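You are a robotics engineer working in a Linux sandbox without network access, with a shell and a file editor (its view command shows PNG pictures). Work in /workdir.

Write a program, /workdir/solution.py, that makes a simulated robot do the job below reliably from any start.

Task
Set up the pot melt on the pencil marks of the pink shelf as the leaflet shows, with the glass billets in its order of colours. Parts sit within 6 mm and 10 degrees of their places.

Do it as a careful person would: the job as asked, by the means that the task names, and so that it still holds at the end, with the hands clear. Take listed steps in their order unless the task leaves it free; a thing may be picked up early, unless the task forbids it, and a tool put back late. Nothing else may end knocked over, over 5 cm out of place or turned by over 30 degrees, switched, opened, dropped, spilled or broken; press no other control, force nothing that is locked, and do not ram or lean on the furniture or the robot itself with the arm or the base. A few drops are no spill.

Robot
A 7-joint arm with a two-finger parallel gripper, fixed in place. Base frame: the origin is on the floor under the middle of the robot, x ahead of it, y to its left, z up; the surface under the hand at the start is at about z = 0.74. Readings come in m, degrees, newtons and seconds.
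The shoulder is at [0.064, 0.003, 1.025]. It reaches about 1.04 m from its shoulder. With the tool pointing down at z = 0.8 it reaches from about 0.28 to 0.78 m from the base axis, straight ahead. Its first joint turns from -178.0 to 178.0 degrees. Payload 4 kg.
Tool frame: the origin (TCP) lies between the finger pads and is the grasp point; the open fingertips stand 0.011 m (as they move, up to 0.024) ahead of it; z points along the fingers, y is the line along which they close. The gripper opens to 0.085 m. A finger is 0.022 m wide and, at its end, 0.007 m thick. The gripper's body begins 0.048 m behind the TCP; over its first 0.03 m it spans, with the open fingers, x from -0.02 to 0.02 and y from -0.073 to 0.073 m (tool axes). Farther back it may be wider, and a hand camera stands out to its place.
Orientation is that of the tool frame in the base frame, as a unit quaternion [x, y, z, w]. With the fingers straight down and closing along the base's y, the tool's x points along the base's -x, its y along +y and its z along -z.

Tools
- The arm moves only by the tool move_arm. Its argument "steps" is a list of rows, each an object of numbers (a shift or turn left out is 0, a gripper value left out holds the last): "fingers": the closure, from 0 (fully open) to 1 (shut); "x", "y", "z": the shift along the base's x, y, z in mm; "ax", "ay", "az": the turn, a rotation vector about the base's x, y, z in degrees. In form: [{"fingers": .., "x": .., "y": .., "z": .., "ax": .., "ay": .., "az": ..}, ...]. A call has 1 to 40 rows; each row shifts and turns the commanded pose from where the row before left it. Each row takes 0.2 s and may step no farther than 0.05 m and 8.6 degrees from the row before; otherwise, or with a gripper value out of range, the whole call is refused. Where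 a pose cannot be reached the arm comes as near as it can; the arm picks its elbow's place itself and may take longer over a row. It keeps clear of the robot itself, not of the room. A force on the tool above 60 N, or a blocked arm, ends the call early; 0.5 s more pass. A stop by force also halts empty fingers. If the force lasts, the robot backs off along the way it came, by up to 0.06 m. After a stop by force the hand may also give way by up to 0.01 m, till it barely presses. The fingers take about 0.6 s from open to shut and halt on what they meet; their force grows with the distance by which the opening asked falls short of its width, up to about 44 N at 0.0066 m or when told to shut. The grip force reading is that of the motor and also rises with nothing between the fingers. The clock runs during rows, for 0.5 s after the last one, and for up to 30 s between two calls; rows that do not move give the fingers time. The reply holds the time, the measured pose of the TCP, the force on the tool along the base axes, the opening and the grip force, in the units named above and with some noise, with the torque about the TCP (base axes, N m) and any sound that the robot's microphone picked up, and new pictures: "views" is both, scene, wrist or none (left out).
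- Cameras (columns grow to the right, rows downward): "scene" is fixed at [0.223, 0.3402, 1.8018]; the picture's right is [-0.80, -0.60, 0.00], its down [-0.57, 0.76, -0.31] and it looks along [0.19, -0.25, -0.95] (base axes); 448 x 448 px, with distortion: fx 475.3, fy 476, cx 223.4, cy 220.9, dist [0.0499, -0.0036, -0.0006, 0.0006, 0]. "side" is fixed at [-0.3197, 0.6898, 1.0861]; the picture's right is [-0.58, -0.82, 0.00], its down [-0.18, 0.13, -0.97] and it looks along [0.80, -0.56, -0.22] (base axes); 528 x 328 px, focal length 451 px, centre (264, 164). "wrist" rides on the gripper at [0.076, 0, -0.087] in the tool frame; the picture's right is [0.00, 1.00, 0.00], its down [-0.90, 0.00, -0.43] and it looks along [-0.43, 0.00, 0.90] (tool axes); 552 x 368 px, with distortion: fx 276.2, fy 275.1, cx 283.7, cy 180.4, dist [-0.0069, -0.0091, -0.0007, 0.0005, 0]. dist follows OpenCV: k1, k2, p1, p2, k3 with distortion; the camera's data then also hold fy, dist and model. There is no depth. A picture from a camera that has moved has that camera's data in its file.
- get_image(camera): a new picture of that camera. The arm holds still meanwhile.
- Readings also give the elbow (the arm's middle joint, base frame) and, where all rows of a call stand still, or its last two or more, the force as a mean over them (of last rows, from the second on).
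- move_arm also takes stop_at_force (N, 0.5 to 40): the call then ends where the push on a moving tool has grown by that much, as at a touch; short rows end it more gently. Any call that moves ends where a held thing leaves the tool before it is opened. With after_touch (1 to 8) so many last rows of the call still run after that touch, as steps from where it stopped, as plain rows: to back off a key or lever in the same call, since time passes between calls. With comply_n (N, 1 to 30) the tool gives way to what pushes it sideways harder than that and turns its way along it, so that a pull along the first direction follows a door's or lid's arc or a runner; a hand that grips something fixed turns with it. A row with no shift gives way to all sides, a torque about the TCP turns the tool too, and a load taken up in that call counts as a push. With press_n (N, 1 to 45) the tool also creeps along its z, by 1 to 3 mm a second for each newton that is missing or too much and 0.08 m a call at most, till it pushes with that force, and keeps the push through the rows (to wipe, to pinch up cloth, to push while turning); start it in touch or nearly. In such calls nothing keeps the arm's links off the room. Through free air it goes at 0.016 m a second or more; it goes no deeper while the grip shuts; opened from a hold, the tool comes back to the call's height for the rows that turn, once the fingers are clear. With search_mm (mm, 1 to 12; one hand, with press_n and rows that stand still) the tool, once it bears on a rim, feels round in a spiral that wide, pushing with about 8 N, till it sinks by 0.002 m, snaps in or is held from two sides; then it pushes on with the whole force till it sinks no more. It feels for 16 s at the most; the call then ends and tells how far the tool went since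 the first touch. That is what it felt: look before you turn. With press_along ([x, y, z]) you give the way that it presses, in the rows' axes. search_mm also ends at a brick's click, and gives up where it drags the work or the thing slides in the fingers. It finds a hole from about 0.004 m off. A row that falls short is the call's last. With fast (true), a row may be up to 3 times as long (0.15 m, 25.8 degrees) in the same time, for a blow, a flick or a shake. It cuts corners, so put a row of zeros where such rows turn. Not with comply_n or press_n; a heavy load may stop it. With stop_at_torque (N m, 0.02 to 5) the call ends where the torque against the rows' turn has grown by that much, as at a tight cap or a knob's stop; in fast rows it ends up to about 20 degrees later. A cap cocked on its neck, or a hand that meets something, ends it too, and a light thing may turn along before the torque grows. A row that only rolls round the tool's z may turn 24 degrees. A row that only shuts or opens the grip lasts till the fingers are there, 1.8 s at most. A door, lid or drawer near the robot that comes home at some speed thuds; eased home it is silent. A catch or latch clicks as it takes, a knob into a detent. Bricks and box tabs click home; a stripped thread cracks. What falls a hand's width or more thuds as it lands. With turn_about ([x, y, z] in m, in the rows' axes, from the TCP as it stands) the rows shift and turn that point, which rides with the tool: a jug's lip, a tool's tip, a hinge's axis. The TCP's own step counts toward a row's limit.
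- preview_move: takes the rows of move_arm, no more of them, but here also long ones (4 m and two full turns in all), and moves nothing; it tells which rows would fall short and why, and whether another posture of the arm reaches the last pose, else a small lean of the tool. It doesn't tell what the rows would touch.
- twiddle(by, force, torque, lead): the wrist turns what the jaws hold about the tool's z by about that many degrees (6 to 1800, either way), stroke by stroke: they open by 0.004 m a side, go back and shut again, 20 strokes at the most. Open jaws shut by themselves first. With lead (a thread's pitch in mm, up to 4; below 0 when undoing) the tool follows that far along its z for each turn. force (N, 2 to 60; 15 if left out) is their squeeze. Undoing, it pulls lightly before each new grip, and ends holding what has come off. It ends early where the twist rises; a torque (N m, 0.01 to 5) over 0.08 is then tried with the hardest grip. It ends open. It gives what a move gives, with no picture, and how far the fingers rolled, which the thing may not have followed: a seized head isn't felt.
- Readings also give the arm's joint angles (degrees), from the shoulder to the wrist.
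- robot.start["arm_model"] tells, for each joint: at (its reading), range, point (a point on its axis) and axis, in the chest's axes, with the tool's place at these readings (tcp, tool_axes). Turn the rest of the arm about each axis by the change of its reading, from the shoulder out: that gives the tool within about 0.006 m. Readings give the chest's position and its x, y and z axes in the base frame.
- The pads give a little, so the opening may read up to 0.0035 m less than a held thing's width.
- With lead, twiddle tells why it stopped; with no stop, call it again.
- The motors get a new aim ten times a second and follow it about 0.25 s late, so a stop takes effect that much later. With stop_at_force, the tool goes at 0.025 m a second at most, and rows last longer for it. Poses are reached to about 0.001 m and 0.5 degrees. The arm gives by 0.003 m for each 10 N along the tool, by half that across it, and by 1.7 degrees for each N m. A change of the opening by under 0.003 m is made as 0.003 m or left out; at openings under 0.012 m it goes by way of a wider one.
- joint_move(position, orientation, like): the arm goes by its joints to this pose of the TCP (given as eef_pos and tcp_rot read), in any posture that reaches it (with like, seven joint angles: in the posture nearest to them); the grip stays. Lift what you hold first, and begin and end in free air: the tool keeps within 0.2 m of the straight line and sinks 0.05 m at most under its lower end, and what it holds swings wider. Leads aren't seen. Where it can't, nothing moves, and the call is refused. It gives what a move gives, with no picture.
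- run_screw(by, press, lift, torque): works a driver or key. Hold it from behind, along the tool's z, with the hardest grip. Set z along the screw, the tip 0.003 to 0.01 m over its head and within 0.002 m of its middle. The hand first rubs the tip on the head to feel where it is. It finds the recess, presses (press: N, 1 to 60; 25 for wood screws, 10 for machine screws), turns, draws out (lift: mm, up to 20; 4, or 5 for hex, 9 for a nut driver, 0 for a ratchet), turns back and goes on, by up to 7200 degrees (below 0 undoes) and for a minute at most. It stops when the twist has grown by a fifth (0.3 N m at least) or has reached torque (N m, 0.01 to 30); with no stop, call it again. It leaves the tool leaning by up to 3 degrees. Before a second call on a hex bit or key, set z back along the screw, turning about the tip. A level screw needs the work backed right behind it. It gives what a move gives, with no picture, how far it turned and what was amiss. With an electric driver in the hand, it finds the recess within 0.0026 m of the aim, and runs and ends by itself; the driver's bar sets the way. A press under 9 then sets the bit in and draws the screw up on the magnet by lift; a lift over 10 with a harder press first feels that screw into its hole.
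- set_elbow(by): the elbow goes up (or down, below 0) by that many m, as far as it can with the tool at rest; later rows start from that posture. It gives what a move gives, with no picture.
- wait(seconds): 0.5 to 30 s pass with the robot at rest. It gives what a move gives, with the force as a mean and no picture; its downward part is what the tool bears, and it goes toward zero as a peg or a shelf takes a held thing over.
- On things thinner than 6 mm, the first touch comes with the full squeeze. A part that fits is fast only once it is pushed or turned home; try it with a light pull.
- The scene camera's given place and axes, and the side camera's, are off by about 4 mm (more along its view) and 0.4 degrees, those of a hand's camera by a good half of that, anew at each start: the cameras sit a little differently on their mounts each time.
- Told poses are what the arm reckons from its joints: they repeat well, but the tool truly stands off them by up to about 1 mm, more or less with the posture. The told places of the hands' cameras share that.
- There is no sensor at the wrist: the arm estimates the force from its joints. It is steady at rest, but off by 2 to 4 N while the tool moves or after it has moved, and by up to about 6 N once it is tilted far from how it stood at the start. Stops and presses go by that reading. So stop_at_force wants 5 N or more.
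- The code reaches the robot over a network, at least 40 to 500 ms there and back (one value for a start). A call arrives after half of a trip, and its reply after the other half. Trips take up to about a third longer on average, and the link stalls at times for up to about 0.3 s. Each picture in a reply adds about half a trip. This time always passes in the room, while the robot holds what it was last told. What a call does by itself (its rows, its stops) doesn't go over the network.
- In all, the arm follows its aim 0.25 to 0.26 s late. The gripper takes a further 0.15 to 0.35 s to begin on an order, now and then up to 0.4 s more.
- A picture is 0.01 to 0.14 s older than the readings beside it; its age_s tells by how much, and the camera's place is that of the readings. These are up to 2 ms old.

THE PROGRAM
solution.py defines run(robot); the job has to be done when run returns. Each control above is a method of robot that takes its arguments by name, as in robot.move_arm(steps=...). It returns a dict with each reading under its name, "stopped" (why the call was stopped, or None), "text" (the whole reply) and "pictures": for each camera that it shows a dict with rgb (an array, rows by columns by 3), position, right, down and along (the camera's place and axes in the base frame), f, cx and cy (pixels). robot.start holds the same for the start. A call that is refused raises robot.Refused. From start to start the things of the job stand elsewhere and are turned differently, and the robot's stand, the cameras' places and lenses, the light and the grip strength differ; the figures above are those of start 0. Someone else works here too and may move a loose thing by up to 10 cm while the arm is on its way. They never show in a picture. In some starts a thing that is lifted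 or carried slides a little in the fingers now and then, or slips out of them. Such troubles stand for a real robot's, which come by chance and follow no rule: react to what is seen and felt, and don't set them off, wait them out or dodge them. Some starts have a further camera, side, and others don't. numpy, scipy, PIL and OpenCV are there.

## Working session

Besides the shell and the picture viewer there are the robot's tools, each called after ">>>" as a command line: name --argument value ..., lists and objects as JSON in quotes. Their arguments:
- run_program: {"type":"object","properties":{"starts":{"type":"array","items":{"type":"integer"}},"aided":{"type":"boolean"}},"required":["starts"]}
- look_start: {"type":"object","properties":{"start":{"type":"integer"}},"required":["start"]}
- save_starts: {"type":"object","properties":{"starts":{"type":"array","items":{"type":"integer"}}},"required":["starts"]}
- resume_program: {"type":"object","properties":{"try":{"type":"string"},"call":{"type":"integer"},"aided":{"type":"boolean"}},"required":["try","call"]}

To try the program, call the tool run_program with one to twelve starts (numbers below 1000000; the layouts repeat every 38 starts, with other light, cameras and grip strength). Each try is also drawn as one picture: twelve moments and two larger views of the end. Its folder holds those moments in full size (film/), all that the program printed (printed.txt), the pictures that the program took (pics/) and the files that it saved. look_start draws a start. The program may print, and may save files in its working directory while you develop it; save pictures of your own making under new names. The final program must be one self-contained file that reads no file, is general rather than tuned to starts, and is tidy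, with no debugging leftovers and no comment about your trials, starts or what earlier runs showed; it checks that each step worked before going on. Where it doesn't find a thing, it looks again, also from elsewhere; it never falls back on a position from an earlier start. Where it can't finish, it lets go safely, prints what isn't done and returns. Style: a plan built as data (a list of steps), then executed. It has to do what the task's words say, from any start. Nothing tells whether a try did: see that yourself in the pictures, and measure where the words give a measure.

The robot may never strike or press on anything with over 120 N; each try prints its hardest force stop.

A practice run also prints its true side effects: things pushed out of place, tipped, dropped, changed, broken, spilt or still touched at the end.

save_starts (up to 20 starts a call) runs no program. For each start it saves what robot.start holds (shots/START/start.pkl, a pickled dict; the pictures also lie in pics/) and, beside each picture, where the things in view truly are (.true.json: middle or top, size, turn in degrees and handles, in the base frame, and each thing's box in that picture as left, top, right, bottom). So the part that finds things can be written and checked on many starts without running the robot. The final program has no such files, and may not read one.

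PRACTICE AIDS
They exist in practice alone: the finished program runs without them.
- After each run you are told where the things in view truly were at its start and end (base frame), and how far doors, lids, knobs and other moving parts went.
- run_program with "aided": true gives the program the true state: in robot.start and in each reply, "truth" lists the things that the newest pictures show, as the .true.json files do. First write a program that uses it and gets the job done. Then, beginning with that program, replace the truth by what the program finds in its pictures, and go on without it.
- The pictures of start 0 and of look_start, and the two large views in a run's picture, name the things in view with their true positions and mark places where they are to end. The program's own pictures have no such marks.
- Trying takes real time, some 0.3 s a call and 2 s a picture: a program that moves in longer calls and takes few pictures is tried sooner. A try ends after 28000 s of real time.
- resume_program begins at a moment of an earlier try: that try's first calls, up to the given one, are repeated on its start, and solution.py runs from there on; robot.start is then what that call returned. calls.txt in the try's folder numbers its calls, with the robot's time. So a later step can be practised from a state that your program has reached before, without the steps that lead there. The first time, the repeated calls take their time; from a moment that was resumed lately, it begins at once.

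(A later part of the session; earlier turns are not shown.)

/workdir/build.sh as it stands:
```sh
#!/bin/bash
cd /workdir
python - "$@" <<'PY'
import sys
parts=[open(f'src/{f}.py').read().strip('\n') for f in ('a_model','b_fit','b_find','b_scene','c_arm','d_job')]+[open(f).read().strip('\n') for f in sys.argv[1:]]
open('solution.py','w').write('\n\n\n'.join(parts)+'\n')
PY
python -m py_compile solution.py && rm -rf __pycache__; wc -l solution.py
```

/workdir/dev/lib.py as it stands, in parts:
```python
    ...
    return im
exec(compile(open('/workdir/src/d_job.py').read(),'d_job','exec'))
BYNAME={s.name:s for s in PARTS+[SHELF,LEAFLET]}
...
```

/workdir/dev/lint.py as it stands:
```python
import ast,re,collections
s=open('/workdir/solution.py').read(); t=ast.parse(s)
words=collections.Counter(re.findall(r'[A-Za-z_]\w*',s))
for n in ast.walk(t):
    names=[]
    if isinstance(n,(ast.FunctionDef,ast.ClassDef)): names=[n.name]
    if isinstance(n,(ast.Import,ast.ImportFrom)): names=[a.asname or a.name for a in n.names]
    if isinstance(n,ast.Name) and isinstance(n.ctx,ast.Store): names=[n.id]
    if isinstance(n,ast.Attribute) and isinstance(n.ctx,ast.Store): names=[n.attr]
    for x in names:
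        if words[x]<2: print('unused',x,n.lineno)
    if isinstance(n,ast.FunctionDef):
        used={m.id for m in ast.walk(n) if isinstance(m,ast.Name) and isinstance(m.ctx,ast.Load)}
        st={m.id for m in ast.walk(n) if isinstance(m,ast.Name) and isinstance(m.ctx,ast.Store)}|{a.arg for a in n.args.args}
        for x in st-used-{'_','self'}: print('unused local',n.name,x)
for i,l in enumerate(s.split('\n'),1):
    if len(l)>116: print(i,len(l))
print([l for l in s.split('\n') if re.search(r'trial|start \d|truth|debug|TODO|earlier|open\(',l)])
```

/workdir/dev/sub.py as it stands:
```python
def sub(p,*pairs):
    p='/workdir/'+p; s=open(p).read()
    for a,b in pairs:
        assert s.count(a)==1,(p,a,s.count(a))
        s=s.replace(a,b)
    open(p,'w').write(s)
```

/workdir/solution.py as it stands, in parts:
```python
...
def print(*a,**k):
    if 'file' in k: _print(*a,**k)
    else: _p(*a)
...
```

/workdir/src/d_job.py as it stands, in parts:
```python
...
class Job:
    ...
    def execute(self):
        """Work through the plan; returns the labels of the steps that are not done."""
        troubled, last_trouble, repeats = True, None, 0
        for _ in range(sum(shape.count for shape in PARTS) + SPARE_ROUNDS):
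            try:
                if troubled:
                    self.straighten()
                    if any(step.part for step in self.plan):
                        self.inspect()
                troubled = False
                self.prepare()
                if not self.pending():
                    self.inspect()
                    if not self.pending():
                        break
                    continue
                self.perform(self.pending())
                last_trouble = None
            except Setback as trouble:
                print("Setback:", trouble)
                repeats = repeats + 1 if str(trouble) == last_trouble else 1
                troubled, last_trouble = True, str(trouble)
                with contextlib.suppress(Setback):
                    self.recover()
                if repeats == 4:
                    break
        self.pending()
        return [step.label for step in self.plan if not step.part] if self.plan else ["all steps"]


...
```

>>> run_program --starts '[181,182,189,190,193,194,195,196]' --aided true

```text
start 181: the program ran to its end; ended at 634 s after 363 calls; force stops 0; side effects: none; picture: runs/025_start181/film.png
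truly, at the start (base frame, m): marked melt shelf middle [0.484, 0.401, 0.747], turned -47.0 degrees; steel melt ring middle [0.178, 0.52, 0.752], turned -38.0 degrees; fibre liner middle [0.628, 0.163, 0.759], turned -44.0 degrees; square shelf prop middle [0.31, 0.478, 0.765], turned -108.0 degrees; square shelf prop middle [0.407, 0.546, 0.765], turned 79.0 degrees; square shelf prop middle [0.404, 0.235, 0.765], turned 129.0 degrees; square shelf prop middle [0.712, 0.075, 0.765], turned 147.0 degrees; bridge bar middle [0.284, 0.62, 0.746], turned 22.0 degrees; bridge bar middle [0.348, 0.668, 0.746], turned 51.0 degrees; four-well crucible middle [0.793, 0.304, 0.755], turned -134.0 degrees; teal glass billet middle [0.763, 0.084, 0.764], turned -19.0 degrees; white glass billet middle [0.676, 0.249, 0.764], turned 11.0 degrees; red glass billet middle [0.669, 0.336, 0.764], turned -156.0 degrees; yellow glass billet middle [0.804, 0.159, 0.764], turned -178.0 degrees
truly, at the end (base frame, m): marked melt shelf middle [0.484, 0.401, 0.747], turned -47.0 degrees; steel melt ring middle [0.484, 0.401, 0.766], turned -85.0 degrees; fibre liner middle [0.484, 0.401, 0.773], turned -89.0 degrees; square shelf prop middle [0.386, 0.393, 0.779], turned -47.0 degrees; square shelf prop middle [0.5, 0.498, 0.779], turned 43.0 degrees; square shelf prop middle [0.467, 0.304, 0.779], turned 43.0 degrees; square shelf prop middle [0.582, 0.41, 0.779], turned -137.0 degrees; bridge bar middle [0.443, 0.445, 0.81], turned -47.0 degrees; bridge bar middle [0.525, 0.357, 0.81], turned -48.0 degrees; four-well crucible middle [0.484, 0.401, 0.831], turned -47.0 degrees; teal glass billet middle [0.456, 0.432, 0.847], turned -48.0 degrees; white glass billet middle [0.475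, 0.411, 0.847], turned 43.0 degrees; red glass billet middle [0.494, 0.391, 0.847], turned -138.0 degrees; yellow glass billet middle [0.512, 0.371, 0.847], turned -137.0 degrees; pot melt leaflet middle [0.674, 0.643, 0.873], turned -42.0 degrees
RESULT undone []

start 182: the program ran to its end; ended at 656 s after 430 calls; force stops 0; side effects: none; picture: runs/025_start182/film.png
truly, at the start (base frame, m): marked melt shelf middle [0.454, 0.105, 0.747], turned -94.0 degrees; steel melt ring middle [0.413, 0.332, 0.752], turned -100.0 degrees; fibre liner middle [0.359, -0.112, 0.759], turned 9.0 degrees; square shelf prop middle [0.559, 0.472, 0.765], turned -120.0 degrees; square shelf prop middle [0.473, 0.455, 0.765], turned 27.0 degrees; square shelf prop middle [0.531, -0.15, 0.765], turned -15.0 degrees; square shelf prop middle [0.481, -0.108, 0.765], turned -166.0 degrees; bridge bar middle [0.612, 0.275, 0.746], turned 0.0 degrees; bridge bar middle [0.355, 0.518, 0.746], turned 3.0 degrees; four-well crucible middle [0.664, -0.25, 0.755], turned -125.0 degrees; teal glass billet middle [0.413, -0.312, 0.764], turned 152.0 degrees; white glass billet middle [0.43, -0.228, 0.764], turned -81.0 degrees; red glass billet middle [0.59, -0.071, 0.764], turned -122.0 degrees; yellow glass billet middle [0.283, 0.057, 0.764], turned 0.0 degrees
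truly, at the end (base frame, m): marked melt shelf middle [0.454, 0.106, 0.747], turned -94.0 degrees; steel melt ring middle [0.454, 0.105, 0.766], turned 165.0 degrees; fibre liner middle [0.454, 0.105, 0.773], turned -49.0 degrees; square shelf prop middle [0.528, 0.041, 0.779], turned -94.0 degrees; square shelf prop middle [0.537, 0.16, 0.779], turned -94.0 degrees; square shelf prop middle [0.371, 0.052, 0.779], turned -4.0 degrees; square shelf prop middle [0.381, 0.171, 0.779], turned -94.0 degrees; bridge bar middle [0.457, 0.165, 0.81], turned 86.0 degrees; bridge bar middle [0.449, 0.046, 0.81], turned -94.0 degrees; four-well crucible middle [0.454, 0.107, 0.831], turned -94.0 degrees; teal glass billet middle [0.456, 0.148, 0.847], turned -94.0 degrees; white glass billet middle [0.454, 0.12, 0.847], turned 86.0 degrees; red glass billet middle [0.453, 0.094, 0.847], turned -4.0 degrees; yellow glass billet middle [0.451, 0.066, 0.847], turned 86.0 degrees; pot melt leaflet middle [0.778, 0.133, 0.873], turned -87.0 degrees
RESULT undone []

start 189: the program ran to its end; ended at 581 s after 358 calls; force stops 0; side effects: none; picture: runs/025_start189/film.png
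truly, at the start (base frame, m): marked melt shelf middle [0.465, 0.0, 0.747], turned -90.0 degrees; steel melt ring middle [0.428, 0.225, 0.752], turned 81.0 degrees; fibre liner middle [0.418, -0.353, 0.759], turned 107.0 degrees; square shelf prop middle [0.535, 0.27, 0.765], turned 130.0 degrees; square shelf prop middle [0.384, 0.341, 0.765], turned 159.0 degrees; square shelf prop middle [0.6, -0.213, 0.765], turned 24.0 degrees; square shelf prop middle [0.301, -0.395, 0.765], turned 121.0 degrees; bridge bar middle [0.596, 0.437, 0.746], turned -112.0 degrees; bridge bar middle [0.691, 0.297, 0.746], turned -70.0 degrees; four-well crucible middle [0.688, -0.344, 0.755], turned -164.0 degrees; teal glass billet middle [0.543, -0.307, 0.764], turned -67.0 degrees; white glass billet middle [0.428, -0.151, 0.764], turned 102.0 degrees; red glass billet middle [0.61, -0.116, 0.764], turned 161.0 degrees; yellow glass billet middle [0.473, -0.177, 0.764], turned 150.0 degrees; pot melt leaflet middle [0.761, 0.021, 0.873], turned -91.0 degrees
truly, at the end (base frame, m): marked melt shelf middle [0.465, 0.0, 0.747], turned -90.0 degrees; steel melt ring middle [0.465, -0.001, 0.766], turned -8.0 degrees; fibre liner middle [0.466, -0.002, 0.773], turned -123.0 degrees; square shelf prop middle [0.388, 0.06, 0.779], turned -180.0 degrees; square shelf prop middle [0.544, 0.06, 0.779], turned -180.0 degrees; square shelf prop middle [0.388, -0.06, 0.779], turned 91.0 degrees; square shelf prop middle [0.544, -0.061, 0.779], turned 180.0 degrees; bridge bar middle [0.465, -0.061, 0.81], turned -90.0 degrees; bridge bar middle [0.464, 0.06, 0.81], turned -90.0 degrees; four-well crucible middle [0.465, 0.001, 0.831], turned -90.0 degrees; teal glass billet middle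 [0.465, 0.042, 0.847], turned -90.0 degrees; white glass billet middle [0.465, 0.016, 0.847], turned 90.0 degrees; red glass billet middle [0.466, -0.013, 0.847], turned 91.0 degrees; yellow glass billet middle [0.465, -0.041, 0.847], turned -180.0 degrees; pot melt leaflet middle [0.761, 0.021, 0.873], turned -91.0 degrees
RESULT undone []

start 190: the program ran to its end; ended at 722 s after 382 calls; force stops 0; side effects: none; picture: runs/025_start190/film.png
truly, at the start (base frame, m): marked melt shelf middle [0.465, 0.1, 0.747], turned -90.0 degrees; steel melt ring middle [0.387, 0.371, 0.752], turned -89.0 degrees; fibre liner middle [0.349, -0.159, 0.759], turned -24.0 degrees; square shelf prop middle [0.266, 0.209, 0.765], turned -136.0 degrees; square shelf prop middle [0.373, 0.274, 0.765], turned -2.0 degrees; square shelf prop middle [0.293, 0.048, 0.765], turned -175.0 degrees; square shelf prop middle [0.619, -0.101, 0.765], turned -108.0 degrees; bridge bar middle [0.633, 0.295, 0.746], turned -66.0 degrees; bridge bar middle [0.472, 0.485, 0.746], turned -93.0 degrees; four-well crucible middle [0.524, -0.108, 0.755], turned -93.0 degrees; teal glass billet middle [0.631, 0.078, 0.764], turned -19.0 degrees; white glass billet middle [0.313, -0.016, 0.764], turned 132.0 degrees; red glass billet middle [0.569, -0.303, 0.764], turned 98.0 degrees; yellow glass billet middle [0.617, 0.155, 0.764], turned -174.0 degrees; pot melt leaflet middle [0.774, 0.013, 0.873], turned -87.0 degrees
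truly, at the end (base frame, m): marked melt shelf middle [0.465, 0.1, 0.747], turned -90.0 degrees; steel melt ring middle [0.467, 0.099, 0.766], turned -178.0 degrees; fibre liner middle [0.467, 0.099, 0.773], turned 56.0 degrees; square shelf prop middle [0.545, 0.039, 0.779], turned 90.0 degrees; square shelf prop middle [0.389, 0.161, 0.779], turned -90.0 degrees; square shelf prop middle [0.387, 0.041, 0.779], turned -90.0 degrees; square shelf prop middle [0.544, 0.161, 0.779], turned -89.0 degrees; bridge bar middle [0.465, 0.161, 0.81], turned -90.0 degrees; bridge bar middle [0.464, 0.04, 0.81], turned -90.0 degrees; four-well crucible middle [0.464, 0.099, 0.831], turned 90.0 degrees; teal glass billet middle [0.464, 0.142, 0.847], turned 91.0 degrees; white glass billet middle [0.464, 0.112, 0.847], turned 180.0 degrees; red glass billet middle [0.464, 0.086, 0.847], turned -179.0 degrees; yellow glass billet middle [0.464, 0.056, 0.847], turned -90.0 degrees; pot melt leaflet middle [0.774, 0.013, 0.873], turned -87.0 degrees
RESULT undone []

start 193: the program ran to its end; ended at 559 s after 329 calls; force stops 0; side effects: none; picture: runs/025_start193/film.png
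truly, at the start (base frame, m): marked melt shelf middle [0.263, 0.506, 0.747], turned -43.0 degrees; steel melt ring middle [0.109, 0.669, 0.752], turned -59.0 degrees; fibre liner middle [0.428, 0.357, 0.759], turned 109.0 degrees; square shelf prop middle [0.008, 0.606, 0.765], turned -1.0 degrees; square shelf prop middle [0.259, 0.723, 0.765], turned -82.0 degrees; square shelf prop middle [0.535, 0.242, 0.765], turned 33.0 degrees; square shelf prop middle [0.551, 0.311, 0.765], turned -87.0 degrees; bridge bar middle [-0.078, 0.755, 0.746], turned 18.0 degrees; bridge bar middle [0.144, 0.791, 0.746], turned 42.0 degrees; four-well crucible middle [0.624, 0.454, 0.755], turned -131.0 degrees; teal glass billet middle [0.393, 0.632, 0.764], turned 102.0 degrees; white glass billet middle [0.426, 0.61, 0.764], turned -128.0 degrees; red glass billet middle [0.413, 0.173, 0.764], turned -93.0 degrees; yellow glass billet middle [0.365, 0.251, 0.764], turned 38.0 degrees
truly, at the end (base frame, m): marked melt shelf middle [0.263, 0.506, 0.747], turned -43.0 degrees; steel melt ring middle [0.264, 0.507, 0.766], turned -82.0 degrees; fibre liner middle [0.264, 0.506, 0.773], turned -111.0 degrees; square shelf prop middle [0.165, 0.49, 0.779], turned -42.0 degrees; square shelf prop middle [0.271, 0.605, 0.779], turned -132.0 degrees; square shelf prop middle [0.36, 0.522, 0.779], turned 137.0 degrees; square shelf prop middle [0.254, 0.409, 0.779], turned 137.0 degrees; bridge bar middle [0.307, 0.465, 0.81], turned -42.0 degrees; bridge bar middle [0.218, 0.547, 0.81], turned -43.0 degrees; four-well crucible middle [0.262, 0.506, 0.831], turned -43.0 degrees; teal glass billet middle [0.232, 0.535, 0.847], turned 138.0 degrees; white glass billet middle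 [0.252, 0.515, 0.847], turned -133.0 degrees; red glass billet middle [0.273, 0.496, 0.847], turned -43.0 degrees; yellow glass billet middle [0.292, 0.478, 0.847], turned -43.0 degrees; pot melt leaflet middle [0.51, 0.709, 0.873], turned -43.0 degrees
RESULT undone []

start 194: the program ran to its end; ended at 674 s after 415 calls; force stops 0; side effects: none; picture: runs/025_start194/film.png
truly, at the start (base frame, m): marked melt shelf middle [0.368, 0.388, 0.747], turned -131.0 degrees; steel melt ring middle [0.147, 0.503, 0.752], turned -144.0 degrees; fibre liner middle [0.432, 0.085, 0.759], turned -164.0 degrees; square shelf prop middle [0.068, 0.579, 0.765], turned 25.0 degrees; square shelf prop middle [0.037, 0.46, 0.765], turned -151.0 degrees; square shelf prop middle [0.637, -0.02, 0.765], turned 150.0 degrees; square shelf prop middle [0.54, 0.169, 0.765], turned 142.0 degrees; bridge bar middle [0.226, 0.595, 0.746], turned 47.0 degrees; bridge bar middle [0.299, 0.695, 0.746], turned -53.0 degrees; four-well crucible middle [0.596, 0.269, 0.755], turned -47.0 degrees; teal glass billet middle [0.633, 0.123, 0.764], turned -115.0 degrees; white glass billet middle [0.497, -0.006, 0.764], turned -26.0 degrees; red glass billet middle [0.607, 0.184, 0.764], turned -164.0 degrees; yellow glass billet middle [0.463, 0.226, 0.764], turned -54.0 degrees
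truly, at the end (base frame, m): marked melt shelf middle [0.368, 0.388, 0.747], turned -131.0 degrees; steel melt ring middle [0.367, 0.387, 0.766], turned 84.0 degrees; fibre liner middle [0.368, 0.388, 0.773], turned -86.0 degrees; square shelf prop middle [0.35, 0.485, 0.779], turned 49.0 degrees; square shelf prop middle [0.27, 0.395, 0.779], turned -132.0 degrees; square shelf prop middle [0.388, 0.291, 0.779], turned 139.0 degrees; square shelf prop middle [0.468, 0.38, 0.779], turned 138.0 degrees; bridge bar middle [0.408, 0.433, 0.81], turned 49.0 degrees; bridge bar middle [0.328, 0.343, 0.81], turned 49.0 degrees; four-well crucible middle [0.369, 0.389, 0.831], turned 49.0 degrees; teal glass billet middle [0.398, 0.421, 0.847], turned -41.0 degrees; white glass billet middle [0.378, 0.399, 0.847], turned 49.0 degrees; red glass billet middle [0.361, 0.38, 0.847], turned -131.0 degrees; yellow glass billet middle [0.342, 0.356, 0.847], turned -42.0 degrees; pot melt leaflet middle [0.558, 0.562, 0.873], turned -42.0 degrees
RESULT undone []

start 195: the program ran to its end; ended at 1044 s after 589 calls; force stops 0; side effects: none; picture: runs/025_start195/film.png
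truly, at the start (base frame, m): marked melt shelf middle [0.364, 0.506, 0.747], turned -45.0 degrees; steel melt ring middle [0.115, 0.593, 0.752], turned -48.0 degrees; fibre liner middle [0.564, 0.337, 0.759], turned -56.0 degrees; square shelf prop middle [0.31, 0.35, 0.765], turned -111.0 degrees; square shelf prop middle [0.208, 0.643, 0.765], turned -16.0 degrees; square shelf prop middle [0.462, 0.187, 0.765], turned -176.0 degrees; square shelf prop middle [0.663, 0.571, 0.765], turned 79.0 degrees; bridge bar middle [0.205, 0.737, 0.746], turned 46.0 degrees; bridge bar middle [0.305, 0.771, 0.746], turned -142.0 degrees; four-well crucible middle [0.707, 0.218, 0.755], turned 8.0 degrees; teal glass billet middle [0.602, 0.096, 0.764], turned -27.0 degrees; white glass billet middle [0.437, 0.302, 0.764], turned -53.0 degrees; red glass billet middle [0.527, 0.468, 0.764], turned -54.0 degrees; yellow glass billet middle [0.542, 0.53, 0.764], turned -78.0 degrees
truly, at the end (base frame, m): marked melt shelf middle [0.364, 0.506, 0.747], turned -45.0 degrees; steel melt ring middle [0.364, 0.506, 0.766], turned -92.0 degrees; fibre liner middle [0.366, 0.505, 0.773], turned 104.0 degrees; square shelf prop middle [0.267, 0.494, 0.779], turned -45.0 degrees; square shelf prop middle [0.376, 0.603, 0.779], turned -135.0 degrees; square shelf prop middle [0.351, 0.408, 0.779], turned 135.0 degrees; square shelf prop middle [0.461, 0.518, 0.779], turned 135.0 degrees; bridge bar middle [0.321, 0.548, 0.81], turned -45.0 degrees; bridge bar middle [0.407, 0.463, 0.81], turned 135.0 degrees; four-well crucible middle [0.364, 0.507, 0.831], turned 135.0 degrees; teal glass billet middle [0.336, 0.536, 0.847], turned -45.0 degrees; white glass billet middle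 [0.354, 0.516, 0.847], turned -45.0 degrees; red glass billet middle [0.375, 0.496, 0.847], turned -136.0 degrees; yellow glass billet middle [0.394, 0.477, 0.847], turned 44.0 degrees; pot melt leaflet middle [0.475, 0.805, 0.873], turned -45.0 degrees
RESULT undone []

start 196: the program ran to its end; ended at 826 s after 446 calls; force stops 0; side effects: none; picture: runs/025_start196/film.png
truly, at the start (base frame, m): marked melt shelf middle [0.455, 0.061, 0.747], turned -86.0 degrees; steel melt ring middle [0.348, 0.293, 0.752], turned -110.0 degrees; fibre liner middle [0.35, -0.15, 0.759], turned -170.0 degrees; square shelf prop middle [0.372, 0.416, 0.765], turned -154.0 degrees; square shelf prop middle [0.36, 0.526, 0.765], turned 112.0 degrees; square shelf prop middle [0.503, -0.148, 0.765], turned 129.0 degrees; square shelf prop middle [0.525, -0.284, 0.765], turned -116.0 degrees; bridge bar middle [0.614, 0.178, 0.746], turned -1.0 degrees; bridge bar middle [0.581, 0.456, 0.746], turned -23.0 degrees; four-well crucible middle [0.603, -0.179, 0.755], turned -89.0 degrees; teal glass billet middle [0.659, -0.147, 0.764], turned 178.0 degrees; white glass billet middle [0.389, -0.256, 0.764], turned -177.0 degrees; red glass billet middle [0.609, -0.349, 0.764], turned 123.0 degrees; yellow glass billet middle [0.467, -0.212, 0.764], turned 13.0 degrees; pot melt leaflet middle [0.759, 0.135, 0.873], turned -92.0 degrees
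truly, at the end (base frame, m): marked melt shelf middle [0.455, 0.061, 0.747], turned -86.0 degrees; steel melt ring middle [0.456, 0.061, 0.766], turned 164.0 degrees; fibre liner middle [0.455, 0.06, 0.773], turned -127.0 degrees; square shelf prop middle [0.53, 0.126, 0.779], turned 94.0 degrees; square shelf prop middle [0.537, 0.006, 0.779], turned 4.0 degrees; square shelf prop middle [0.374, 0.116, 0.779], turned -176.0 degrees; square shelf prop middle [0.382, -0.004, 0.779], turned -87.0 degrees; bridge bar middle [0.452, 0.121, 0.81], turned -86.0 degrees; bridge bar middle [0.459, 0.001, 0.81], turned -87.0 degrees; four-well crucible middle [0.456, 0.06, 0.831], turned -86.0 degrees; teal glass billet middle [0.659, -0.147, 0.764], turned 178.0 degrees; white glass billet middle [0.389, -0.256, 0.764], turned -177.0 degrees; red glass billet middle [0.45, 0.078, 0.763], turned 87.0 degrees; yellow glass billet middle [0.46, 0.019, 0.847], turned 94.0 degrees; pot melt leaflet middle [0.759, 0.135, 0.873], turned -92.0 degrees
RESULT undone ['red billet in its well', 'white billet in its well', 'teal billet in its well']
```

```bash
cd /workdir; for d in runs/025*; do echo "== $(basename $d)"; grep -E 'PLAN|Setback|LOST|found \[|Error|RESULT|cpu' $d/dev.txt | cut -c1-130 | head -24; done; cd dev; python judge.py 025
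```

```text
== 025_start181
[96] PLAN [['liner', 0.0148, 4.548, 0]]
[135] Setback: injected: the held thing left the tool
[135]   LOST fibre liner [482.0, 386.2, 837.1] pic 15 recover err [-146.0, 223.2, 78.1] tilt 0
[634] RESULT undone []
[634] cpu 90 pics 87
== 025_start182
[97] PLAN [['bridge bar', 0.0288, 2.168, 0]]
[268] Setback: injected: the held thing left the tool
[268]   LOST bridge bar [441.2, 189.8, 849.7] pic 37 recover err [-170.8, -85.2, 103.7] tilt 0
[292]   found [('bridge bar', 'err [-0.4, 0.9, 0.0] tilt 180')] missing [] pic 41
[656] RESULT undone []
[656] cpu 49 pics 92
== 025_start189
[80]   found [('prop', 'err [0.0, 0.5, 0.0] tilt 0')] missing [] pic 11
[99] PLAN [['crucible', 0.046, 5.24, 0]]
[339] Setback: injected: the held thing left the tool
[339]   LOST crucible [487.6, -36.8, 870.5] pic 46 recover err [-200.4, 307.2, 115.5] tilt 0
[581] RESULT undone []
[581] cpu 50 pics 90
== 025_start190
[104] PLAN [['billet', 0.0072, 4.7, 1]]
[465] Setback: injected: the held thing left the tool
[465]   LOST red billet [463.8, 75.6, 910.2] pic 52 recover err [-105.2, 378.6, 146.2] tilt 0
[722] RESULT undone []
[722] cpu 55 pics 92
== 025_start193
[86] PLAN [['prop', 0.009869127131603761, 5.744330053280097, np.int64(1)]]
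[194] Setback: injected: the held thing left the tool
[194]   LOST prop [261.9, 402.6, 819.0] pic 23 recover err [96.9, -87.4, 40.0] tilt 0
[209]   found [('prop', 'err [-1.7, 0.4, 0.0] tilt 0')] missing [] pic 25
[559] RESULT undone []
[559] cpu 33 pics 68
== 025_start194
[95] PLAN [['billet', 0.04283291127272921, 2.09166652028561, np.int64(1)]]
[384] Setback: injected: the held thing left the tool
[384]   LOST red billet [338.3, 414.7, 908.6] pic 52 recover err [-268.7, 230.7, 144.6] tilt 0
[398]   found [('red billet', 'err [-1.2, 0.4, 0.0] tilt 0')] missing [] pic 54
[674] RESULT undone []
[674] cpu 71 pics 89
== 025_start195
[98] PLAN [['billet', 0.05368941598803813, 2.2638595928801366, np.int64(3)]]
[508] Setback: injected: the held thing left the tool
[508]   LOST teal billet [298.2, 577.3, 911.8] pic 60 recover err [-303.8, 481.3, 147.8] tilt 0
[1043] RESULT undone []
[1043] cpu 51 pics 132
== 025_start196
[96] PLAN [['billet', 0.055033171284448956, 2.4540532704410647, np.int64(1)]]
[434] Setback: injected: the held thing left the tool
[434]   LOST red billet [413.2, 81.8, 910.3] pic 52 recover err [-195.8, 430.8, 146.3] tilt 0
[527] Setback: no red billet is in sight
[624] Setback: no red billet is in sight
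[721] Setback: no red billet is in sight
[819] Setback: no red billet is in sight
[826] RESULT undone ['red billet in its well', 'white billet in its well', 'teal billet in its well']
[826] cpu 61 pics 137
art181 n=15 worst 1.3 mm (square shelf prop) 1 deg (teal glass billet)
art182 n=15 worst 2.0 mm (red glass billet) 0 deg (yellow glass billet)
art189 n=15 worst 2.2 mm (fibre liner) 1 deg (square shelf prop)
art190 n=15 worst 2.3 mm (steel melt ring) 1 deg (teal glass billet)
art193 n=15 worst 1.8 mm (yellow glass billet) 1 deg (teal glass billet)
art194 n=15 worst 3.4 mm (red glass billet) 1 deg (yellow glass billet)
art195 n=15 worst 2.2 mm (fibre liner) 1 deg (yellow glass billet)
art196 n=15 worst 347.4 mm (white glass billet) 7 deg (red glass billet)
```

```bash
cd /workdir; python - <<'EOF'
import sys; sys.path.insert(0,'dev')
from sub import sub
sub('src/d_job.py',("""            except Setback as trouble:
                print(""","""            except (Setback, ValueError) as trouble:   # the latter from a fit with nothing to go on
                print("""),("with contextlib.suppress(Setback):","with contextlib.suppress(Setback, ValueError):"))
EOF
./build.sh; python dev/lint.py; cp -r src /tmp/src_bak26; grep -n -i -E 'truth|aided|start [0-9]|trial|debug|open\(|pickle|TODO' solution.py; grep -n '#' solution.py | grep -v -- '-----' | cut -c1-170; sed -n '/^def landings/,/^class Arm/p' solution.py | sed -n '1,16p;62,112p'
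```

```text
1580 solution.py
unused run 1578
['    def is_open(self):', '    def in_the_open(self, view, thing):', '                        and any(self.in_the_open(view, thing) for view in views):', '            if lost in scene.lost and step.shape.size == lost.shape.size and step.is_open():', '            for thing in self.scene.all(step.shape) if step.is_open() else ():']
80:    def is_open(self):
911:    def in_the_open(self, view, thing):
926:                        and any(self.in_the_open(view, thing) for view in views):
1323:            if lost in scene.lost and step.shape.size == lost.shape.size and step.is_open():
1350:            for thing in self.scene.all(step.shape) if step.is_open() else ():
19:BODY_AXIS = np.array([-0.05, 0.0])   # the robot's body lies within STAND_RADIUS of this
36:    grip_depth: float = 0.0   # how far below its top the fingertips go
37:    wall: float = 0.0         # wall thickness of a ring; 0 for a box
38:    wells: tuple = ()         # places of the square wells along its x
49:PLAN_VIEW, PLAN_SCALE = (0.101, -0.115, 0.005), 0.3   # the leaflet's picture "from above"
76:    place: tuple              # middle of its underside, from the middle of the shelf's top
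77:    socket: "Step" = None     # the step whose part it goes into
78:    part: Thing = None        # the thing that has been set there
189:    if shape is LEAFLET:   # with the stand behind the board
265:HAND_BOXES = [((-0.020, -0.073, -0.100), (0.020, 0.073, -0.048)),    # body with the knuckles
266:              ((-0.054, -0.020, -0.124), (-0.020, 0.020, -0.084)),   # plug
267:              ((0.040, -0.046, -0.165), (0.100, 0.046, -0.084)),     # camera
268:              ((-0.044, -0.044, -0.355), (0.044, 0.044, -0.100))]    # wrist
349:        if held:   # between the pads, only what lies in front of the point hides it
429:    slope: np.ndarray         # pixels across the edge for each m that the point moves
430:    offset: np.ndarray        # pixels from the point to the edge
431:    weight: np.ndarray        # 0 where there is no edge
432:    share: float              # how much of the shape's outline is in sight
433:    votes: np.ndarray = None  # how much each point counts toward the support
475:    if thing.shape is BAR or held and not thing.shape.wall:   # only its few short edges show a shift along it
497:# How far a pose may be off: shifts along and turns about three axes.
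620:    if shape is LEAFLET:   # with its foot
676:        if shape is SHELF:   # what stands on it cuts into its patch
729:                if shape is SHELF:   # its marks, unlike its outline, do not repeat at a quarter turn
797:        spread = 4 * (FLAT + LEVEL if shape is SHELF else FLAT)   # the shelf is sought before the mount is known
837:        self.lost = []        # the things that have gone missing, as they were last seen
838:        self.table = None     # its tint
935:RELEASE = 0.008           # how much the fingers open to let go
949:        self.missed = []      # poses that it turned out not to reach
1083:    tool: np.ndarray          # the tool's pose at the part
1084:    hold: np.ndarray          # the part's pose in the tool frame, once the pads have squared it up
1085:    width: float              # of the part between the pads
1086:    skew: float               # the angle between the pads and the part's faces as they close
1088:    gap: float = 0.0          # the opening on the way down
1105:            if shape in LARGE and is_on_end(thing):   # at its middle, from the side
1176:HIGH_Z = 1.12             # for the TCP: clear of the leaflet
1177:CARRY_Z = 0.805           # for the lowest point of the hand and its load: clear of loose parts
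1178:ACCEPT, KEEP, ASKEW = 0.003, 0.0045, 7 * DEG   # how far a part may seem off: when just set, later, in its turn
1187:    hold: np.ndarray          # the thing's pose in the tool frame
1188:    origin: np.ndarray        # where it was taken from
1196:        self.right = None     # the direction in which the leaflet's left-to-right runs on the shelf
1197:        self.spots = []       # where the parts stood at first, those near the shelf first
1200:    # ---- moving
1229:    # ---- looking
1322:        for lost, step in itertools.product(scene.lost, self.plan):   # it may have dropped into a place
1330:    # ---- the plan
1418:    # ---- handling a part
1491:            if nudge.any() and height() > entry + 0.006:   # it does not sit in the fingers as it seems to
1527:    # ---- the whole
1566:            except (Setback, ValueError) as trouble:   # the latter from a fit with nothing to go on
def landings(thing, others):
    """Poses that a falling thing may end in: on top of the others, or leaning with its low end on the ground."""
    leans = (90,) if thing.shape in SMALL else (10, 20) if thing.shape.wall else (10, 20, 32, 45)
    tilts = [np.zeros(3)] + [axis * lean * DEG for lean in leans for axis in circle(8) @ thing.pose[:3, :3].T]
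    shifts = [np.zeros(3), *circle(6) * 0.011, *circle(12) * 0.022]
    for tilt, shift in itertools.product(tilts, shifts):
        pose = frame(thing.pose[:3, 3] + shift + UP * 0.05, turn(tilt) @ thing.pose[:3, :3])
        for ground in (others, [other for other in others if other.shape is SHELF]):
            for _ in range(8):
                points = apply(pose, surface(thing.shape))
                gap = min(clearance(points, ground) - 0.002, points[:, 2].min() - TABLE_Z)
                pose = moved(pose, -UP * max(gap, 0))
            yield pose


class Scene:
        pinch = view.tool @ frame((0, 0, tip_reach(view.gap) - shape.grip_depth / 2))
        pose, support = best_fit([view], shape, guesses, odds, others, HELD_RING if shape.wall else HELD_BOX, pinch)
        return np.linalg.inv(view.tool) @ pose if support > 0.4 else hold

    def confirm(self, views, thing):
        """Lose the shelf or the leaflet if the views no longer show it where it was."""
        pose, size = thing.pose, thing.shape.half[0]
        self.track(views, thing, 0.4)
        off, angle = apart(pose, thing.pose)
        thing.pose = pose
        if views and all(off + angle * size > size / 35 + 2 / view.scale(pose[:3, 3]) for view in views):
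            self.lose(thing)

    def find_fallen(self, views, lost):
        """Seek a lost thing on top of or leaning on the others, below where it was last seen."""
        shape, chance = lost.shape, np.random.default_rng(0)
        guesses = [lost.pose] + [pose for pose in landings(lost, self.things) if self.has_room(Thing(shape, pose))]
        for _ in range(4):
            odds = np.zeros(len(guesses))
            for view in () if shape.wall else views:
                odds += 3 / len(views) * overlaps(view, shape, guesses, self.things, self.table)
            pose, support = best_fit(views, shape, guesses, odds, self.things, FREE)
            guesses = [pose] + [nudged(pose, frame(pose[:3, 3]), chance.normal(0, FREE / 2)) for _ in range(60)]
        thing = Thing(shape, pose)
        if support > 0.75 and self.has_room(thing) \
                and any(match(view, thing, self.things, 2).share > 0.5 for view in views):
            self.add(thing)

    def has_room(self, thing):
        """Whether a thing could be where it seems to be, with the known things about."""
        return clearance(apply(thing.pose, surface(thing.shape)), self.things) > -0.005 \
            and all(apart(thing.pose, t.pose)[0] > 0.012 for t in self.things if t.shape is not SHELF)

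    def in_the_open(self, view, thing):
        """Whether most of a thing lies in a part of the picture that nothing else accounts for."""
        pixels = view.project(apply(thing.pose, surface(thing.shape)))
        taken = covered(view, self.things) | (reach_of(view.hand > 0) < 9)
        share = np.mean(view.inside(pixels) & ~view.lookup(taken, pixels))
        return share > (0.7 if thing.shape in PARTS else 0.2)

    def discover(self, views, groups=([SHELF], [LEAFLET], LARGE, SMALL)):
        """Search the views for what is missing, the large things first."""
        for group in groups:
            shapes = [shape for shape in group if shape in self.missing()]
            for view in views if shapes else ():
                view.masks = colour_masks(view, self.table)
            for value, thing in search(views, shapes, self.things) if shapes else ():
                if value > 0.15 and thing.shape in self.missing() and self.has_room(thing) \
                        and any(self.in_the_open(view, thing) for view in views):
                    self.add(thing)
            if SHELF in self.missing():
```

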